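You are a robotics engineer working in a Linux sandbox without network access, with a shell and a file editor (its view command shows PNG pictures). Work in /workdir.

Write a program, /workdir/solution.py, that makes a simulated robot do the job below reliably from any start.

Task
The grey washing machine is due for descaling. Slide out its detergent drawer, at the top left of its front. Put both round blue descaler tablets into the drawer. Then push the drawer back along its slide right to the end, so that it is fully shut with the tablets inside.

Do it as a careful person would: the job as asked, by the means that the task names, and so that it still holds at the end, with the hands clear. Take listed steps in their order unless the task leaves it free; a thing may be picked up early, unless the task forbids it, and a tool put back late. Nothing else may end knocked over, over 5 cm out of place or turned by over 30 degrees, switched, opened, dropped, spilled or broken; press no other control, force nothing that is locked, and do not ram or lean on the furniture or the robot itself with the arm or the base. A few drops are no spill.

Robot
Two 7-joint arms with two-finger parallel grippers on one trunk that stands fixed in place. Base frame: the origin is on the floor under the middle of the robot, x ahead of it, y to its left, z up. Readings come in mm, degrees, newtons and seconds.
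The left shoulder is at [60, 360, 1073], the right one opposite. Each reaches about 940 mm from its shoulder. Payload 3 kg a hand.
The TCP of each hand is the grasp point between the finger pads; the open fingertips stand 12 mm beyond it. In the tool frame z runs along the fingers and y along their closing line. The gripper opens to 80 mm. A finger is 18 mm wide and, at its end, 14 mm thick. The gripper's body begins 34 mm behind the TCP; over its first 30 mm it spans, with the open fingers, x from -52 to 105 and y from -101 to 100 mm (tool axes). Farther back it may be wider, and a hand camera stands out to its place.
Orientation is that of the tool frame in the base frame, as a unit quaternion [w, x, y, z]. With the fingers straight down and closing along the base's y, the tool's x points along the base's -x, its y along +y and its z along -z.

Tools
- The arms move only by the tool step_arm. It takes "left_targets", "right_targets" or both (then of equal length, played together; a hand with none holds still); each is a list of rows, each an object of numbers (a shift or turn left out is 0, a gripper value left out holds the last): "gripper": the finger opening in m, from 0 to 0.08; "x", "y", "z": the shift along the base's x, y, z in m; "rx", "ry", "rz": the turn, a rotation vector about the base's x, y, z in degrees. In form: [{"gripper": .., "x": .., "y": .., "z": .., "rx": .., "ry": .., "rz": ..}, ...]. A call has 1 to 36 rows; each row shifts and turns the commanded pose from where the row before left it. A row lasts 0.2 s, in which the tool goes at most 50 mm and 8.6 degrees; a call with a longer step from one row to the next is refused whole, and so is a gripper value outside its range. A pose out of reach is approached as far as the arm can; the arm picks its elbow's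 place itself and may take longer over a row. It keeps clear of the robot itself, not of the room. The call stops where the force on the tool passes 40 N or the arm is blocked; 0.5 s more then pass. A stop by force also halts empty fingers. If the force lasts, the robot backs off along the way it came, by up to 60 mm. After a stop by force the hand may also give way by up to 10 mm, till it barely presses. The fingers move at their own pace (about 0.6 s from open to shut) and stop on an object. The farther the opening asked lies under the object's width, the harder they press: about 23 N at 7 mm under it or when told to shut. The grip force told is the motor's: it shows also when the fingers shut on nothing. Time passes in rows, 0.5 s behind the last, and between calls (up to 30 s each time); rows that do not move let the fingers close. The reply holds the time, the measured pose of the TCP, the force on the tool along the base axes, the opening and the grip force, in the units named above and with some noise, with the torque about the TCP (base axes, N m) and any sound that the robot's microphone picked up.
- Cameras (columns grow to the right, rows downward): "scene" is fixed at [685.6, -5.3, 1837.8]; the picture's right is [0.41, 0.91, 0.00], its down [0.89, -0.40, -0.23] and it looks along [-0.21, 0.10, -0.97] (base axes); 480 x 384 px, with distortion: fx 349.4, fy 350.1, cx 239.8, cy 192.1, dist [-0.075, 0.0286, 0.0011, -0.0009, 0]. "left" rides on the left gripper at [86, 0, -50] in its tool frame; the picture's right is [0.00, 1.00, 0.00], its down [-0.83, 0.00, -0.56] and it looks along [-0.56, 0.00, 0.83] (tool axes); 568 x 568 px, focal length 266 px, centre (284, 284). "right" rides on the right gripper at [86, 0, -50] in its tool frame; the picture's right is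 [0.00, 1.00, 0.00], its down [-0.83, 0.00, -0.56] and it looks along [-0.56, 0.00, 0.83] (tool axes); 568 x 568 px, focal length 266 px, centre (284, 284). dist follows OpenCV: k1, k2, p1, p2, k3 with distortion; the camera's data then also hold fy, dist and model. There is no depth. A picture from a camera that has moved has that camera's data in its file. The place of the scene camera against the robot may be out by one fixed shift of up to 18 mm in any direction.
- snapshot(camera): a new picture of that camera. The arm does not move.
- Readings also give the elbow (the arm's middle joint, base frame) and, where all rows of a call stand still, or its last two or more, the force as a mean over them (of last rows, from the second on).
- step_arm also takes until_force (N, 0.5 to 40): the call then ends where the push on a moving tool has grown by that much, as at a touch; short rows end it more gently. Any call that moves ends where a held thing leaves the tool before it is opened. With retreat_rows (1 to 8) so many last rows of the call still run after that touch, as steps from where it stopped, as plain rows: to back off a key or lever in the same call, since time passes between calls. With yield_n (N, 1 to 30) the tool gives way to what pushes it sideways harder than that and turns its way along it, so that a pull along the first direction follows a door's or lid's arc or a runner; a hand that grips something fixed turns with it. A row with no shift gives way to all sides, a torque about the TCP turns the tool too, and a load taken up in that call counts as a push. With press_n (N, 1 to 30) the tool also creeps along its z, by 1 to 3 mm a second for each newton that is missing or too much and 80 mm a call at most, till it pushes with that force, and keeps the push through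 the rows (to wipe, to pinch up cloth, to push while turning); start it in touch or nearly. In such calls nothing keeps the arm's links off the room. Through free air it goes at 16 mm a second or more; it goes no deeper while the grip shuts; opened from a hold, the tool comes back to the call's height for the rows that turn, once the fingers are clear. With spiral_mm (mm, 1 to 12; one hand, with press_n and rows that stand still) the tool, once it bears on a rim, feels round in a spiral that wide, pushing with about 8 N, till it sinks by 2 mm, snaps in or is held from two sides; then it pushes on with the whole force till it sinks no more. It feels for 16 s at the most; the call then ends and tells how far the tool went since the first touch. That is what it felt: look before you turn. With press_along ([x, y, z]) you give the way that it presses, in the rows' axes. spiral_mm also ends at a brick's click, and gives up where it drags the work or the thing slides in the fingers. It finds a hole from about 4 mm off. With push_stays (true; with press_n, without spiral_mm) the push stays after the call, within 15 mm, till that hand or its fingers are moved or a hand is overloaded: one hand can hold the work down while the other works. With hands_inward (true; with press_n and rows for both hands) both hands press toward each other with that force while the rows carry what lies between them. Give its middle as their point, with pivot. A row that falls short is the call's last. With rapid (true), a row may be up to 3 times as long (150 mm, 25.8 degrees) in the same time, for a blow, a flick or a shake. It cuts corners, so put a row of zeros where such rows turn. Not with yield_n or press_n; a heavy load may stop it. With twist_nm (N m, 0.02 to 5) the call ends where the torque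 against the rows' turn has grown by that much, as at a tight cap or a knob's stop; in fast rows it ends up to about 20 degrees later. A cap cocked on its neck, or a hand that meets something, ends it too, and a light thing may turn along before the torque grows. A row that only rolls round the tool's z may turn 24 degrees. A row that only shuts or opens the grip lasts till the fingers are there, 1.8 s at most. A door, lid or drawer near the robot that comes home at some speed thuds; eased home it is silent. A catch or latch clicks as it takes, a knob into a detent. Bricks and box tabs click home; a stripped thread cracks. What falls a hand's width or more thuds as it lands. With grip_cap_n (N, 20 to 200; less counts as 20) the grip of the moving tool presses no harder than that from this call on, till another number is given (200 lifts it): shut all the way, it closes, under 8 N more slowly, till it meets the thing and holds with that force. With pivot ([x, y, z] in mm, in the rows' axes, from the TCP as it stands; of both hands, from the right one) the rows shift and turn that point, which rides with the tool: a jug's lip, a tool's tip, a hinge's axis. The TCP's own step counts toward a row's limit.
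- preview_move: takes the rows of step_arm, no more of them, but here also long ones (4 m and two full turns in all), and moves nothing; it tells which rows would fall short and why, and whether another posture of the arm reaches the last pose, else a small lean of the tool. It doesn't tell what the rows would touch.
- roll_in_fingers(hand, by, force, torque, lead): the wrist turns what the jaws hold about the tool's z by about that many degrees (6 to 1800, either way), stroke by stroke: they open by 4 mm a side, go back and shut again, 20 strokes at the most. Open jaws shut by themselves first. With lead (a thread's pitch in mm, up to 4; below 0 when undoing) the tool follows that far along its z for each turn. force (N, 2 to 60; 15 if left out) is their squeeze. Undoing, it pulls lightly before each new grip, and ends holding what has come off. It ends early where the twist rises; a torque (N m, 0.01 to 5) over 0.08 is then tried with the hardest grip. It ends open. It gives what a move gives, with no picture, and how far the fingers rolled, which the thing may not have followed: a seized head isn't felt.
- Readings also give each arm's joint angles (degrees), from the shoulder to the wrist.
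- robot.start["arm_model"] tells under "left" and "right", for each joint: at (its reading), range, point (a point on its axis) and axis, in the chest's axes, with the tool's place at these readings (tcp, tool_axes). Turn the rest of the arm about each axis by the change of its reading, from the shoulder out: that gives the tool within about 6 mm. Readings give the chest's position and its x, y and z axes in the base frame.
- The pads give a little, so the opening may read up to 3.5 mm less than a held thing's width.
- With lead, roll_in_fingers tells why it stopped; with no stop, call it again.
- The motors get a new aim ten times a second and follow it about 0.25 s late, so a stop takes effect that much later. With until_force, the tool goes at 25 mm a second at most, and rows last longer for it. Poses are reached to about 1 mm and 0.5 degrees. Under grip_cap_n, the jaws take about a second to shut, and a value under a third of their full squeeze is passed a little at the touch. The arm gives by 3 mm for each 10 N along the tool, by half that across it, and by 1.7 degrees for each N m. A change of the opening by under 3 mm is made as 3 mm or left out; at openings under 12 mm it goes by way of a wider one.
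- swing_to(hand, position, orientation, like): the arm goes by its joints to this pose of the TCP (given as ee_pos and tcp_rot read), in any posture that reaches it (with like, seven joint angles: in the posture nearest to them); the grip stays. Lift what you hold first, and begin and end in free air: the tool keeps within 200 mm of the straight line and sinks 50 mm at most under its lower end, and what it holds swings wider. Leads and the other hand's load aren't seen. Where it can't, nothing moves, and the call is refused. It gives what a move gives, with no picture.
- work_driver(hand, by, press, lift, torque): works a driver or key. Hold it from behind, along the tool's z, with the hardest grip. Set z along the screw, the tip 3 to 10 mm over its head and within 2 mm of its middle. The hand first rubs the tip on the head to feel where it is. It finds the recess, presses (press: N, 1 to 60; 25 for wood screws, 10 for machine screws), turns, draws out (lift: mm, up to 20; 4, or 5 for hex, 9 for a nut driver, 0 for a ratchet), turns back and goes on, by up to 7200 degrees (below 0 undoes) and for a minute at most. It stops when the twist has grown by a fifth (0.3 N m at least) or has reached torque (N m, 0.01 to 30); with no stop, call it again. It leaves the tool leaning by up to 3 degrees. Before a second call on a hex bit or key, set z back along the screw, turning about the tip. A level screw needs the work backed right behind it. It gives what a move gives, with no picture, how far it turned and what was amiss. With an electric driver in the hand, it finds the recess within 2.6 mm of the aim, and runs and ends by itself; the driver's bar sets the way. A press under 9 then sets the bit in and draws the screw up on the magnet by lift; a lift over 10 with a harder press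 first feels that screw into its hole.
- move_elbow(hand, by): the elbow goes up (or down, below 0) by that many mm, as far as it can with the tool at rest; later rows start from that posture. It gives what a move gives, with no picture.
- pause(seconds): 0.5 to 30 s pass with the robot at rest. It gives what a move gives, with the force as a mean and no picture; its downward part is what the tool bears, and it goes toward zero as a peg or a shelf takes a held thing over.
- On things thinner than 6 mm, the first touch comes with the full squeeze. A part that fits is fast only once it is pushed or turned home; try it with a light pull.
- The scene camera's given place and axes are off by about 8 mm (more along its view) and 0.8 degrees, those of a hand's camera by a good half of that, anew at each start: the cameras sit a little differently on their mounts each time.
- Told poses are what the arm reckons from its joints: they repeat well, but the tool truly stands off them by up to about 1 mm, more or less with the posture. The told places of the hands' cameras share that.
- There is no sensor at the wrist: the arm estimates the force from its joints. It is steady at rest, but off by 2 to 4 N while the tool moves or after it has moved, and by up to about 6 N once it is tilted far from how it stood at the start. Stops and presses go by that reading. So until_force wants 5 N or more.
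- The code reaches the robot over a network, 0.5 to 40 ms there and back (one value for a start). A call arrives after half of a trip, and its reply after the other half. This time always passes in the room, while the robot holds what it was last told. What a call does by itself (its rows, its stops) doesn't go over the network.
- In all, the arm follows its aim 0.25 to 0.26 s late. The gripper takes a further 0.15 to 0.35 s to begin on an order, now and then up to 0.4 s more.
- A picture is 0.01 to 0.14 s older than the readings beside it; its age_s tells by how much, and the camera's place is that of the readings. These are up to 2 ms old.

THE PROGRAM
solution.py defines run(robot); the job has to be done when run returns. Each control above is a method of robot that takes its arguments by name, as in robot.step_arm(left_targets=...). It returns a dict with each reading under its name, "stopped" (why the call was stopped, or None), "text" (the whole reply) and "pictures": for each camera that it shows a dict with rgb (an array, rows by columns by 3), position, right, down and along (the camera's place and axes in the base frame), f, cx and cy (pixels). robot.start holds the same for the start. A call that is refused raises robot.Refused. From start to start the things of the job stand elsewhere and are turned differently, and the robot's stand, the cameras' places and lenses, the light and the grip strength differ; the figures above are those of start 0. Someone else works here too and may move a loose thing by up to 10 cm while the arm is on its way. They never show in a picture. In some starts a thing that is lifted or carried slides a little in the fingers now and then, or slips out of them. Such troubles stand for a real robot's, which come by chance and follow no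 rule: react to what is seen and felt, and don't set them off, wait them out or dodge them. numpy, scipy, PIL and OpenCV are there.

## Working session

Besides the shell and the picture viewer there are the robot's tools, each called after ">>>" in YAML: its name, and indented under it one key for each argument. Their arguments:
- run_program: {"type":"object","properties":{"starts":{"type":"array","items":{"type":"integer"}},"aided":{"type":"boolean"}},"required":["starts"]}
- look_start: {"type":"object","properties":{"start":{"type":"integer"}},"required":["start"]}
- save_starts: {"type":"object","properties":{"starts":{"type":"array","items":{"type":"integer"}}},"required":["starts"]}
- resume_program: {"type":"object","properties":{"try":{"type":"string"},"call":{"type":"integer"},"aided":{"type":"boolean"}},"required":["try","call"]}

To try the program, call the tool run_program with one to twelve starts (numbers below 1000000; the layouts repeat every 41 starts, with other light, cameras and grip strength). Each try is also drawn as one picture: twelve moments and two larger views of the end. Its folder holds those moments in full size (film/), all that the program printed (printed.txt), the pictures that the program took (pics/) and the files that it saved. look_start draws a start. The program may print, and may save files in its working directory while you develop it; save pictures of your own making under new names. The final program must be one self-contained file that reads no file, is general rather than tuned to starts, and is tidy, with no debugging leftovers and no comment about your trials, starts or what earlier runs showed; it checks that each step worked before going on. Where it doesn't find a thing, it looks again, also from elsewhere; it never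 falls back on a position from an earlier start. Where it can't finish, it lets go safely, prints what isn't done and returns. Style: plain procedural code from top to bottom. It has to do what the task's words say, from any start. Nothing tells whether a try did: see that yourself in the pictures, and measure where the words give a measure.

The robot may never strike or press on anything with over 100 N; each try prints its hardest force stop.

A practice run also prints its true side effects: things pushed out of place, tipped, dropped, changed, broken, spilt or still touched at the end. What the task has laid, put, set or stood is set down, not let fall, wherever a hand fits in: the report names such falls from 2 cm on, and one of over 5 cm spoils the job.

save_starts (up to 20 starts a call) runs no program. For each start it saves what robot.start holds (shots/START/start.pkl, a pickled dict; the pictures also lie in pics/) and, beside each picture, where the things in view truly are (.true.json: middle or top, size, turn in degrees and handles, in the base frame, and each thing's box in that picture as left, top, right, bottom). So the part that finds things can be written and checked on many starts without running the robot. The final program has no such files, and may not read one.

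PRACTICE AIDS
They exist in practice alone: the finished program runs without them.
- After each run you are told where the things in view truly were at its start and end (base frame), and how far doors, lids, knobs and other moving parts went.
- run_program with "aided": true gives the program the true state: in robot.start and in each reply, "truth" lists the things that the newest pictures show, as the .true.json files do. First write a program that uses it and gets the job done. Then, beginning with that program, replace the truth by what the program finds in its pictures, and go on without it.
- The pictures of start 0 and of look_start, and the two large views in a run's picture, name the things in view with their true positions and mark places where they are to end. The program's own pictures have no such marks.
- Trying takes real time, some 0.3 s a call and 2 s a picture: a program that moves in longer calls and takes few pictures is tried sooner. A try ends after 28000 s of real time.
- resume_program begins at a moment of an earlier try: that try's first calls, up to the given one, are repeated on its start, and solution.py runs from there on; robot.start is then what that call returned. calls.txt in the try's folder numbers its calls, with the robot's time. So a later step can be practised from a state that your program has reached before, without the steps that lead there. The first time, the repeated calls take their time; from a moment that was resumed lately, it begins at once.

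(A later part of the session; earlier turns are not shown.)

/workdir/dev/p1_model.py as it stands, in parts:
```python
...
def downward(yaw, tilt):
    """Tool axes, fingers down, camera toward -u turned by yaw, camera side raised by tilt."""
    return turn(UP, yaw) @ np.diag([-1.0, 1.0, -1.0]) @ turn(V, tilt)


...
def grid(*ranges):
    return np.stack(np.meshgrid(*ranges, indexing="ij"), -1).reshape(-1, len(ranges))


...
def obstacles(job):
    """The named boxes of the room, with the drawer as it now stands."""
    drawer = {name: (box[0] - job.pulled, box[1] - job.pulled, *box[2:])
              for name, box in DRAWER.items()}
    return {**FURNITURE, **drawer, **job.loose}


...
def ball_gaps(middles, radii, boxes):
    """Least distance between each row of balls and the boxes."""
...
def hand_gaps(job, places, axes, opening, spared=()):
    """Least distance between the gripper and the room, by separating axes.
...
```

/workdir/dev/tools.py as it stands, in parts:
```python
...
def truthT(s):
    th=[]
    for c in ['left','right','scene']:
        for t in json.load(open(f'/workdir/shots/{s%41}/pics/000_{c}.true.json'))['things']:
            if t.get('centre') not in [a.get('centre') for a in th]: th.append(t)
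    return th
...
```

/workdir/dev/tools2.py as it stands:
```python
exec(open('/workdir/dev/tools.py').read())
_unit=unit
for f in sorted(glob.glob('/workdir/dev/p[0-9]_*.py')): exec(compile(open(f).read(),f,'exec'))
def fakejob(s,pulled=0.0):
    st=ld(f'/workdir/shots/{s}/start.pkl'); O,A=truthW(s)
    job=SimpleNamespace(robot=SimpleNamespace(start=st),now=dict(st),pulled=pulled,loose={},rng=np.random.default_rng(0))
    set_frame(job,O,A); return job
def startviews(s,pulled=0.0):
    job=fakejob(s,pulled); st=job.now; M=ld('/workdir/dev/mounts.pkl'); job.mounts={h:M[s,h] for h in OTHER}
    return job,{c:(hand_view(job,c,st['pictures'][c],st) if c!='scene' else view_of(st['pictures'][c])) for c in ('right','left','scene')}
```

```bash
cd /workdir && cat > dev/t18.py <<'EOF'
exec(open('dev/tools2.py').read())
import sys
np.set_printoptions(precision=0)
def tabs(job,s): return [SimpleNamespace(middle=job.axes.T@(t['centre']-job.origin),support='shelf') for t in truthT(s) if t['name']=='descaler tablet']
F=dict(FURNITURE); rng=np.random.default_rng(0)
def ev(job,t,X):
    yaw,tilt,lean,off=X.T
    axes=downward(yaw,tilt)
    sine, cosine = np.sin(np.radians(tilt)), np.cos(np.radians(tilt))
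    pinch = np.column_stack([-7 * sine, off, 0*sine+9])
    places = t.middle - (axes @ pinch[..., None])[..., 0]
    op=np.abs(off)*2+46
    places[:, 2] = 960 + 3 + 12 * cosine + 9 * np.abs(sine)
    g=np.zeros(len(X))
    for o in np.unique(op): g[op==o]=hand_gaps(job,places[op==o],axes[op==o],o,['shelf'])
    B=np.stack([places-b*axes[:,:,2] for b in (135,175,215,258)],1)
    return np.minimum(g,ball_gaps(B,np.full(4,49.),obstacles(job).values())-3)
for s in (0,2,5,6,8,10,16,25,26,33,34,36,39):
    job=fakejob(s,160); T=tabs(job,s)
    for i,t in enumerate(T):
        if t.middle[0]<235: continue
        out=f'{s} {t.middle[:2]} other {T[1-i].middle[:2]}'
        X=grid(np.arange(-180,180,4.),np.arange(-60,61,4.),[0.],[-16.,0,16])
        g=ev(job,t,X)
        for lo,hi in ((-45,45),(45,135),(-135,-45),(135,180),(-180,-135)):
            b=np.where((X[:,0]>=lo)&(X[:,0]<hi),g,-99).argmax()
            if g[b]>0: out+=f' | {X[b,[0,1,3]]} {g[b]:.0f}'
        print(out,(g>6).sum())
EOF
python dev/t18.py; python - <<'EOF'
import json
for t in json.load(open('/workdir/shots/0/pics/000_right.true.json'))['things']: print({k:v for k,v in t.items() if k!='box'})
EOF
```

```text
0 [ 254. -412.] other [ 219. -511.] | [-44.   4.  16.] 11 | [104.   4. -16.] 14 | [-56.   4.  16.] 21 | [136.   0. -16.] 4 | [-156.   44.   16.] 13 76
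2 [ 277. -427.] other [ 180. -478.] | [-44.  -8.  16.] 13 | [116.   8. -16.] 11 | [-52.  -8.  16.] 17 | [176.  48. -16.] 8 | [-180.   48.  -16.] 5 58
5 [ 260. -395.] other [ 240. -457.] | [ 44. -20. -16.] 8 | [100.   0. -16.] 15 | [-56.   8.  16.] 7 | [-136.   48.   16.] 8 22
5 [ 240. -457.] other [ 260. -395.] | [-12. -24.  16.] 32 | [124.  16. -16.] 32 | [-56. -16.  16.] 33 | [156.  32. -16.] 25 | [-160.   28.   16.] 30 1395
6 [ 264. -421.] other [ 192. -513.] | [-44.   0.  16.] 18 | [116.   8. -16.] 15 | [-52.   0.  16.] 23 | [136.   4. -16.] 11 | [-160.   48.    0.] 9 87
8 [ 257. -354.] other [ 267. -417.] | [ 72. -32.   0.] 3 | [-104.   52.  -16.] 2 0
8 [ 267. -417.] other [ 257. -354.] | [-44.   0.  16.] 14 | [116.   8. -16.] 12 | [-52.   0.  16.] 21 | [136.   4. -16.] 8 | [-168.   48.  -16.] 8 48
10 [ 275. -401.] other [ 253. -472.] | [116.   4. -16.] 11 | [-52.   0.  16.] 4 | [-152.   52.   16.] 1 5
10 [ 253. -472.] other [ 275. -401.] | [-16. -24.  16.] 25 | [128.  24. -16.] 28 | [-56. -20.  16.] 24 | [144.  36. -16.] 24 | [-172.   40.   16.] 19 796
16 [ 264. -411.] other [ 208. -499.] | [-44.   4.  16.] 10 | [108.   4. -16.] 11 | [-52.   4.  16.] 15 | [136.   0. -16.] 4 | [-156.   48.   16.] 7 30
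25 [ 265. -392.] other [ 183. -506.] | [ 44. -28. -16.] 6 | [100.   0. -16.] 13 | [-132.   48.   16.] 3 | [-136.   36.   16.] 6 4
26 [ 264. -351.] other [ 228. -531.] | [-104.   52.  -16.] 2 0
33 [ 236. -348.] other [ 225. -516.] | [ 36. -48. -16.] 3 | [ 60. -32.  16.] 3 | [-120.   52.  -16.] 3 0
34 [ 284. -428.] other [ 206. -385.] | [-44. -12.  16.] 9 | [120.   8. -16.] 11 | [-52. -12.  16.] 14 | [172.  44. -16.] 4 | [-168.   52.    0.] 3 34
36 [ 281. -416.] other [ 197. -399.] | [-44.   0.  16.] 10 | [120.   8. -16.] 11 | [-48.   0.  16.] 11 | [136.   4. -16.] 3 | [-176.   52.  -16.] 2 25
39 [ 288. -400.] other [ 246. -462.] | [112.   4. -16.] 9 | [-48.   0.  16.] 1 4
39 [ 246. -462.] other [ 288. -400.] | [-16. -24.  16.] 28 | [124.  20. -16.] 30 | [-56. -20.  16.] 28 | [160.  36. -16.] 24 | [-164.   32.   16.] 24 1133
{'name': 'detergent drawer', 'centre': [604.0, 380.0, 763.0], 'handles': [[512.0, 380.0, 778.0]], 'moves': 'slides', 'axis': [-1.0, 0.0, 0.0], 'now': 0.0, 'shut_open': [0.0, 164.0]}
{'name': 'descaler tablet', 'centre': [766.0, -32.0, 966.0], 'size': [32.0, 32.0, 13.0], 'yaw': 114.0, 'tilt': 0, 'foot_top_z': [960.0, 973.0]}
{'name': 'descaler tablet', 'centre': [731.0, -131.0, 966.0], 'size': [32.0, 32.0, 13.0], 'yaw': 135.0, 'tilt': 0, 'foot_top_z': [960.0, 973.0]}
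{'name': 'microwave time dial', 'centre': [731.0, 92.0, 1108.0], 'handles': [[729.0, 92.0, 1108.0]], 'moves': 'turns', 'axis': [1.0, 0.0, 0.0], 'pivot': [741.0, 92.0, 1108.0], 'now': 0.0, 'shut_open': [0.0, 300.0]}
{'name': 'microwave start button', 'centre': [740.0, 74.0, 1048.0], 'handles': [[737.0, 74.0, 1048.0]], 'moves': 'slides', 'axis': [1.0, 0.0, 0.0], 'now': -0.0, 'shut_open': [0.0, 3.0]}
{'name': 'bag clip jaw', 'centre': [778.0, 154.0, 1232.0], 'handles': [[780.0, 110.0, 1233.0]], 'moves': 'turns', 'axis': [-1.0, -0.03, 0.0], 'pivot': [776.0, 211.0, 1229.0], 'now': -0.0, 'shut_open': [0.0, 120.0]}
{'name': 'bag clip', 'centre': [778.0, 155.0, 1225.0], 'size': [120.0, 12.0, 7.0], 'yaw': -88.0, 'tilt': 0, 'foot_top_z': [1222.0, 1229.0]}
{'name': 'microwave stop button', 'centre': [740.0, 110.0, 1048.0], 'handles': [[737.0, 110.0, 1048.0]], 'moves': 'slides', 'axis': [1.0, 0.0, 0.0], 'now': -0.0, 'shut_open': [0.0, 3.0]}
{'name': 'microwave door release button', 'centre': [736.0, 92.0, 1005.0], 'handles': [[730.0, 92.0, 1005.0]], 'moves': 'slides', 'axis': [1.0, 0.0, 0.0], 'now': -0.0, 'shut_open': [0.0, 10.0]}
{'name': 'air freshener pot', 'centre': [835.0, -130.0, 990.0], 'size': [64.0, 64.0, 60.0], 'yaw': -90.0, 'tilt': 0, 'foot_top_z': [960.0, 1020.0]}
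{'name': 'microwave door', 'centre': [751.0, 312.0, 1098.0], 'handles': [[734.0, 146.0, 1100.0]], 'moves': 'turns', 'axis': [0.0, 0.0, -1.0], 'pivot': [749.0, 488.0, 960.0], 'now': 0.0, 'shut_open': [0.0, 88.0]}
{'name': 'white storage tub', 'centre': [885.0, 218.0, 1289.0], 'size': [285.0, 171.0, 135.0], 'yaw': -92.0, 'tilt': 0, 'foot_top_z': [1222.0, 1357.0]}
{'name': 'pothos plant', 'centre': [940.0, -112.0, 1116.0], 'size': [221.0, 220.0, 311.0], 'yaw': -90.0, 'tilt': 0, 'foot_top_z': [960.0, 1271.0]}
```

```bash
cd /workdir && cat >> dev/t19.py <<'EOF'
P=X.reshape(len(u),len(v),len(z),3)[occ]; d=P[:,:2]-(428,-492); ang=np.degrees(np.arctan2(d[:,1],-d[:,0])); r=np.linalg.norm(d,axis=1)
for z0 in range(1040,1300,20):
    print(z0,[int(r[(P[:,2]>=z0)&(P[:,2]<z0+20)&(ang>=a)&(ang<a+15)].max(initial=0)) for a in range(-45,90,15)])
EOF
python dev/t19.py; python - <<'EOF'
import cv2,numpy as np
ims=[]
for s in (26,33,8):
    im=cv2.imread(f'/workdir/shots/{s}/pics/000_right.png'); ims.append(im)
cv2.imwrite('/workdir/v/b.png',np.hstack(ims))
EOF
```

```text
1040 [62, 92, 90, 48, 66, 68, 122, 121, 92]
1060 [96, 97, 104, 85, 100, 123, 127, 121, 103]
1080 [97, 92, 119, 106, 107, 127, 127, 104, 107]
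1100 [102, 100, 134, 125, 122, 127, 110, 106, 107]
1120 [113, 122, 148, 140, 133, 127, 113, 113, 112]
1140 [109, 139, 148, 150, 144, 127, 114, 119, 117]
1160 [102, 143, 151, 152, 153, 131, 127, 121, 109]
1180 [0, 143, 151, 152, 153, 131, 127, 106, 27]
1200 [0, 0, 150, 151, 149, 0, 0, 0, 0]
1220 [0, 0, 148, 148, 0, 0, 0, 0, 0]
1240 [0, 0, 0, 0, 0, 0, 0, 0, 0]
1260 [0, 0, 0, 0, 0, 0, 0, 0, 0]
1280 [0, 0, 0, 0, 0, 0, 0, 0, 0]
```

View /workdir/v/b.png

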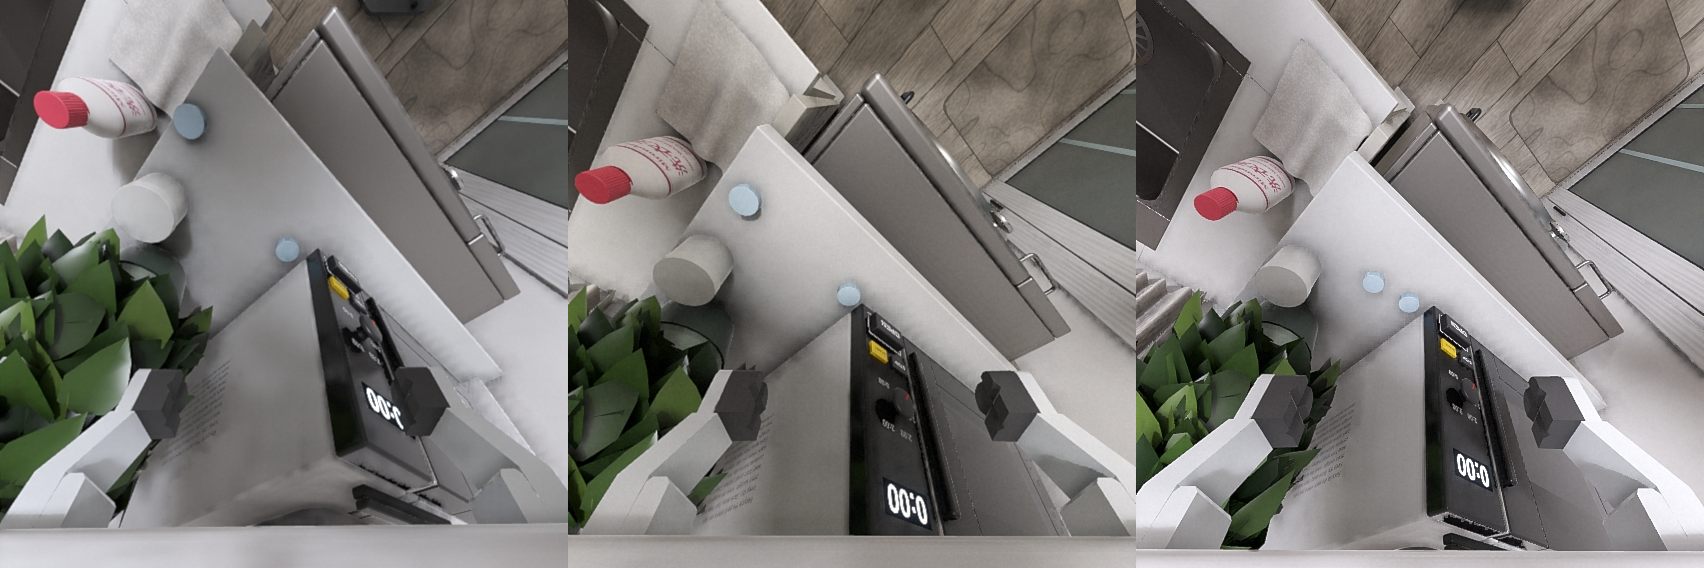

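```bash
cd /workdir && ls runs/006_start5 runs/006_start5/pics | head -80; sed -n 1,60p runs/006_start5/calls.txt | cut -c1-150; cat mont.py
```

```text
runs/006_start5:
a1.pkl
a2.pkl
a3.pkl
a4.pkl
a5.pkl
a6.pkl
a7.pkl
a8.pkl
a9.pkl
b1.pkl
b2.pkl
b3.pkl
b4.pkl
b8.pkl
calls.txt
film
film.png
log.pkl
pics
printed.txt
solution.py

runs/006_start5/pics:
000_left.json
000_left.png
000_right.json
000_right.png
000_scene.json
000_scene.png
002_left.json
002_left.png
005_left.json
005_left.png
007_left.json
007_left.png
009_left.json
009_left.png
011_left.json
011_left.png
014_left.json
014_left.png
024_left.json
024_left.png
029_left.json
029_left.png
031_left.json
031_left.png
035_right.json
035_right.png
037_right.json
037_right.png
039_right.json
039_right.png
040_left.json
040_left.png
041_scene.json
041_scene.png
1 2.1 s step_arm
2 2.2 s snapshot
3 6.4 s swing_to
4 6.4 s snapshot
5 8.0 s step_arm
6 8.0 s snapshot
7 9.5 s step_arm
8 9.5 s snapshot
9 11.2 s step_arm
10 11.3 s snapshot
11 12.6 s step_arm
12 12.7 s snapshot
13 13.4 s step_arm
14 14.3 s step_arm
15 15.1 s step_arm
16 16.2 s step_arm
17 17.8 s step_arm
18 19.3 s step_arm
19 20.6 s step_arm
20 21.6 s step_arm
21 21.6 s snapshot
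22 22.7 s step_arm
23 23.8 s step_arm
24 24.9 s step_arm
25 24.9 s snapshot
26 26.4 s step_arm
27 26.5 s snapshot
28 28.6 s step_arm
29 31.7 s step_arm
30 31.8 s snapshot
31 33.3 s step_arm
32 33.3 s snapshot
33 34.7 s step_arm
34 34.7 s snapshot
35 34.8 s snapshot
36 34.8 s snapshot
import sys,cv2,numpy as np
out=sys.argv[1]; n=int(sys.argv[2]); w=int(sys.argv[3]); fs=sys.argv[4:]
ims=[]
for f in fs:
    im=cv2.imread(f); h=int(im.shape[0]*w/im.shape[1]); im=cv2.resize(im,(w,h),interpolation=cv2.INTER_AREA)
    cv2.putText(im,f.replace('/pics','').replace('shots/','').replace('runs/','')[-34:],(3,14),0,0.45,(0,255,255),1); ims.append(im)
H=max(i.shape[0] for i in ims)
ims=[np.pad(i,((0,H-i.shape[0]),(0,0),(0,0))) for i in ims]
while len(ims)%n: ims.append(np.zeros_like(ims[0]))
cv2.imwrite(out,np.vstack([np.hstack(ims[i:i+n]) for i in range(0,len(ims),n)]))
```

```bash
cd /workdir && P=runs/006_start5/pics; python mont.py v/a.png 4 450 $P/005_left.png $P/007_left.png $P/009_left.png $P/011_left.png $P/014_left.png $P/024_left.png $P/029_left.png $P/031_left.png $P/035_right.png $P/037_right.png $P/039_right.png $P/040_left.png; python - <<'EOF'
import pickle
L=pickle.load(open('/workdir/runs/006_start5/log.pkl','rb'))
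print(L[9]['text']); print(L[9].keys())
EOF
```

```text
time_s: 16.2
left_ee_pos: [671.7, 76.8, 777.9]
left_tcp_rot: [0.204, -0.322, 0.78, -0.497]
left_contact_force: [-6.3, -3.0, -1.3]
left_torque: [-0.17, -0.01, -0.17]
left_finger_gap: 9.8
left_grip_force: 40.4
left_joint angles: [25.3, 43.2, -3.8, 110.2, 146.8, 42.3, -71.7]
left_elbow: [312.1, 247.0, 1247.0]
right_ee_pos: [468.2, -336.1, 1160.1]
right_tcp_rot: [0.001, 0.0, 1.0, 0.0]
right_contact_force: [2.7, -0.8, 0.0]
right_torque: [0.08, 0.25, 0.13]
right_finger_gap: 80.1
right_grip_force: 0.0
right_joint angles: [1.5, -27.3, 1.6, 133.0, 0.7, 74.2, 2.7]
right_elbow: [-12.1, -360.1, 1392.0]
left joints allow a turn about the tool's z of: [180.0, -270.0]
chest position: [-0.0, -0.2, 1073.1]
chest axes: [[1.0, 0.0, 0.0], [0.0, 1.0, 0.0001], [0.0, -0.0001, 1.0]]
dict_keys(['stopped', 'text', 'time_s', 'left_ee_pos', 'left_tcp_rot', 'left_contact_force', 'left_torque', 'left_finger_gap', 'left_grip_force', 'left_joint angles', 'left_elbow', 'right_ee_pos', 'right_tcp_rot', 'right_contact_force', 'right_torque', 'right_finger_gap', 'right_grip_force', 'right_joint angles', 'right_elbow', "left joints allow a turn about the tool's z of", 'chest position', 'chest axes', 'truth'])
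```

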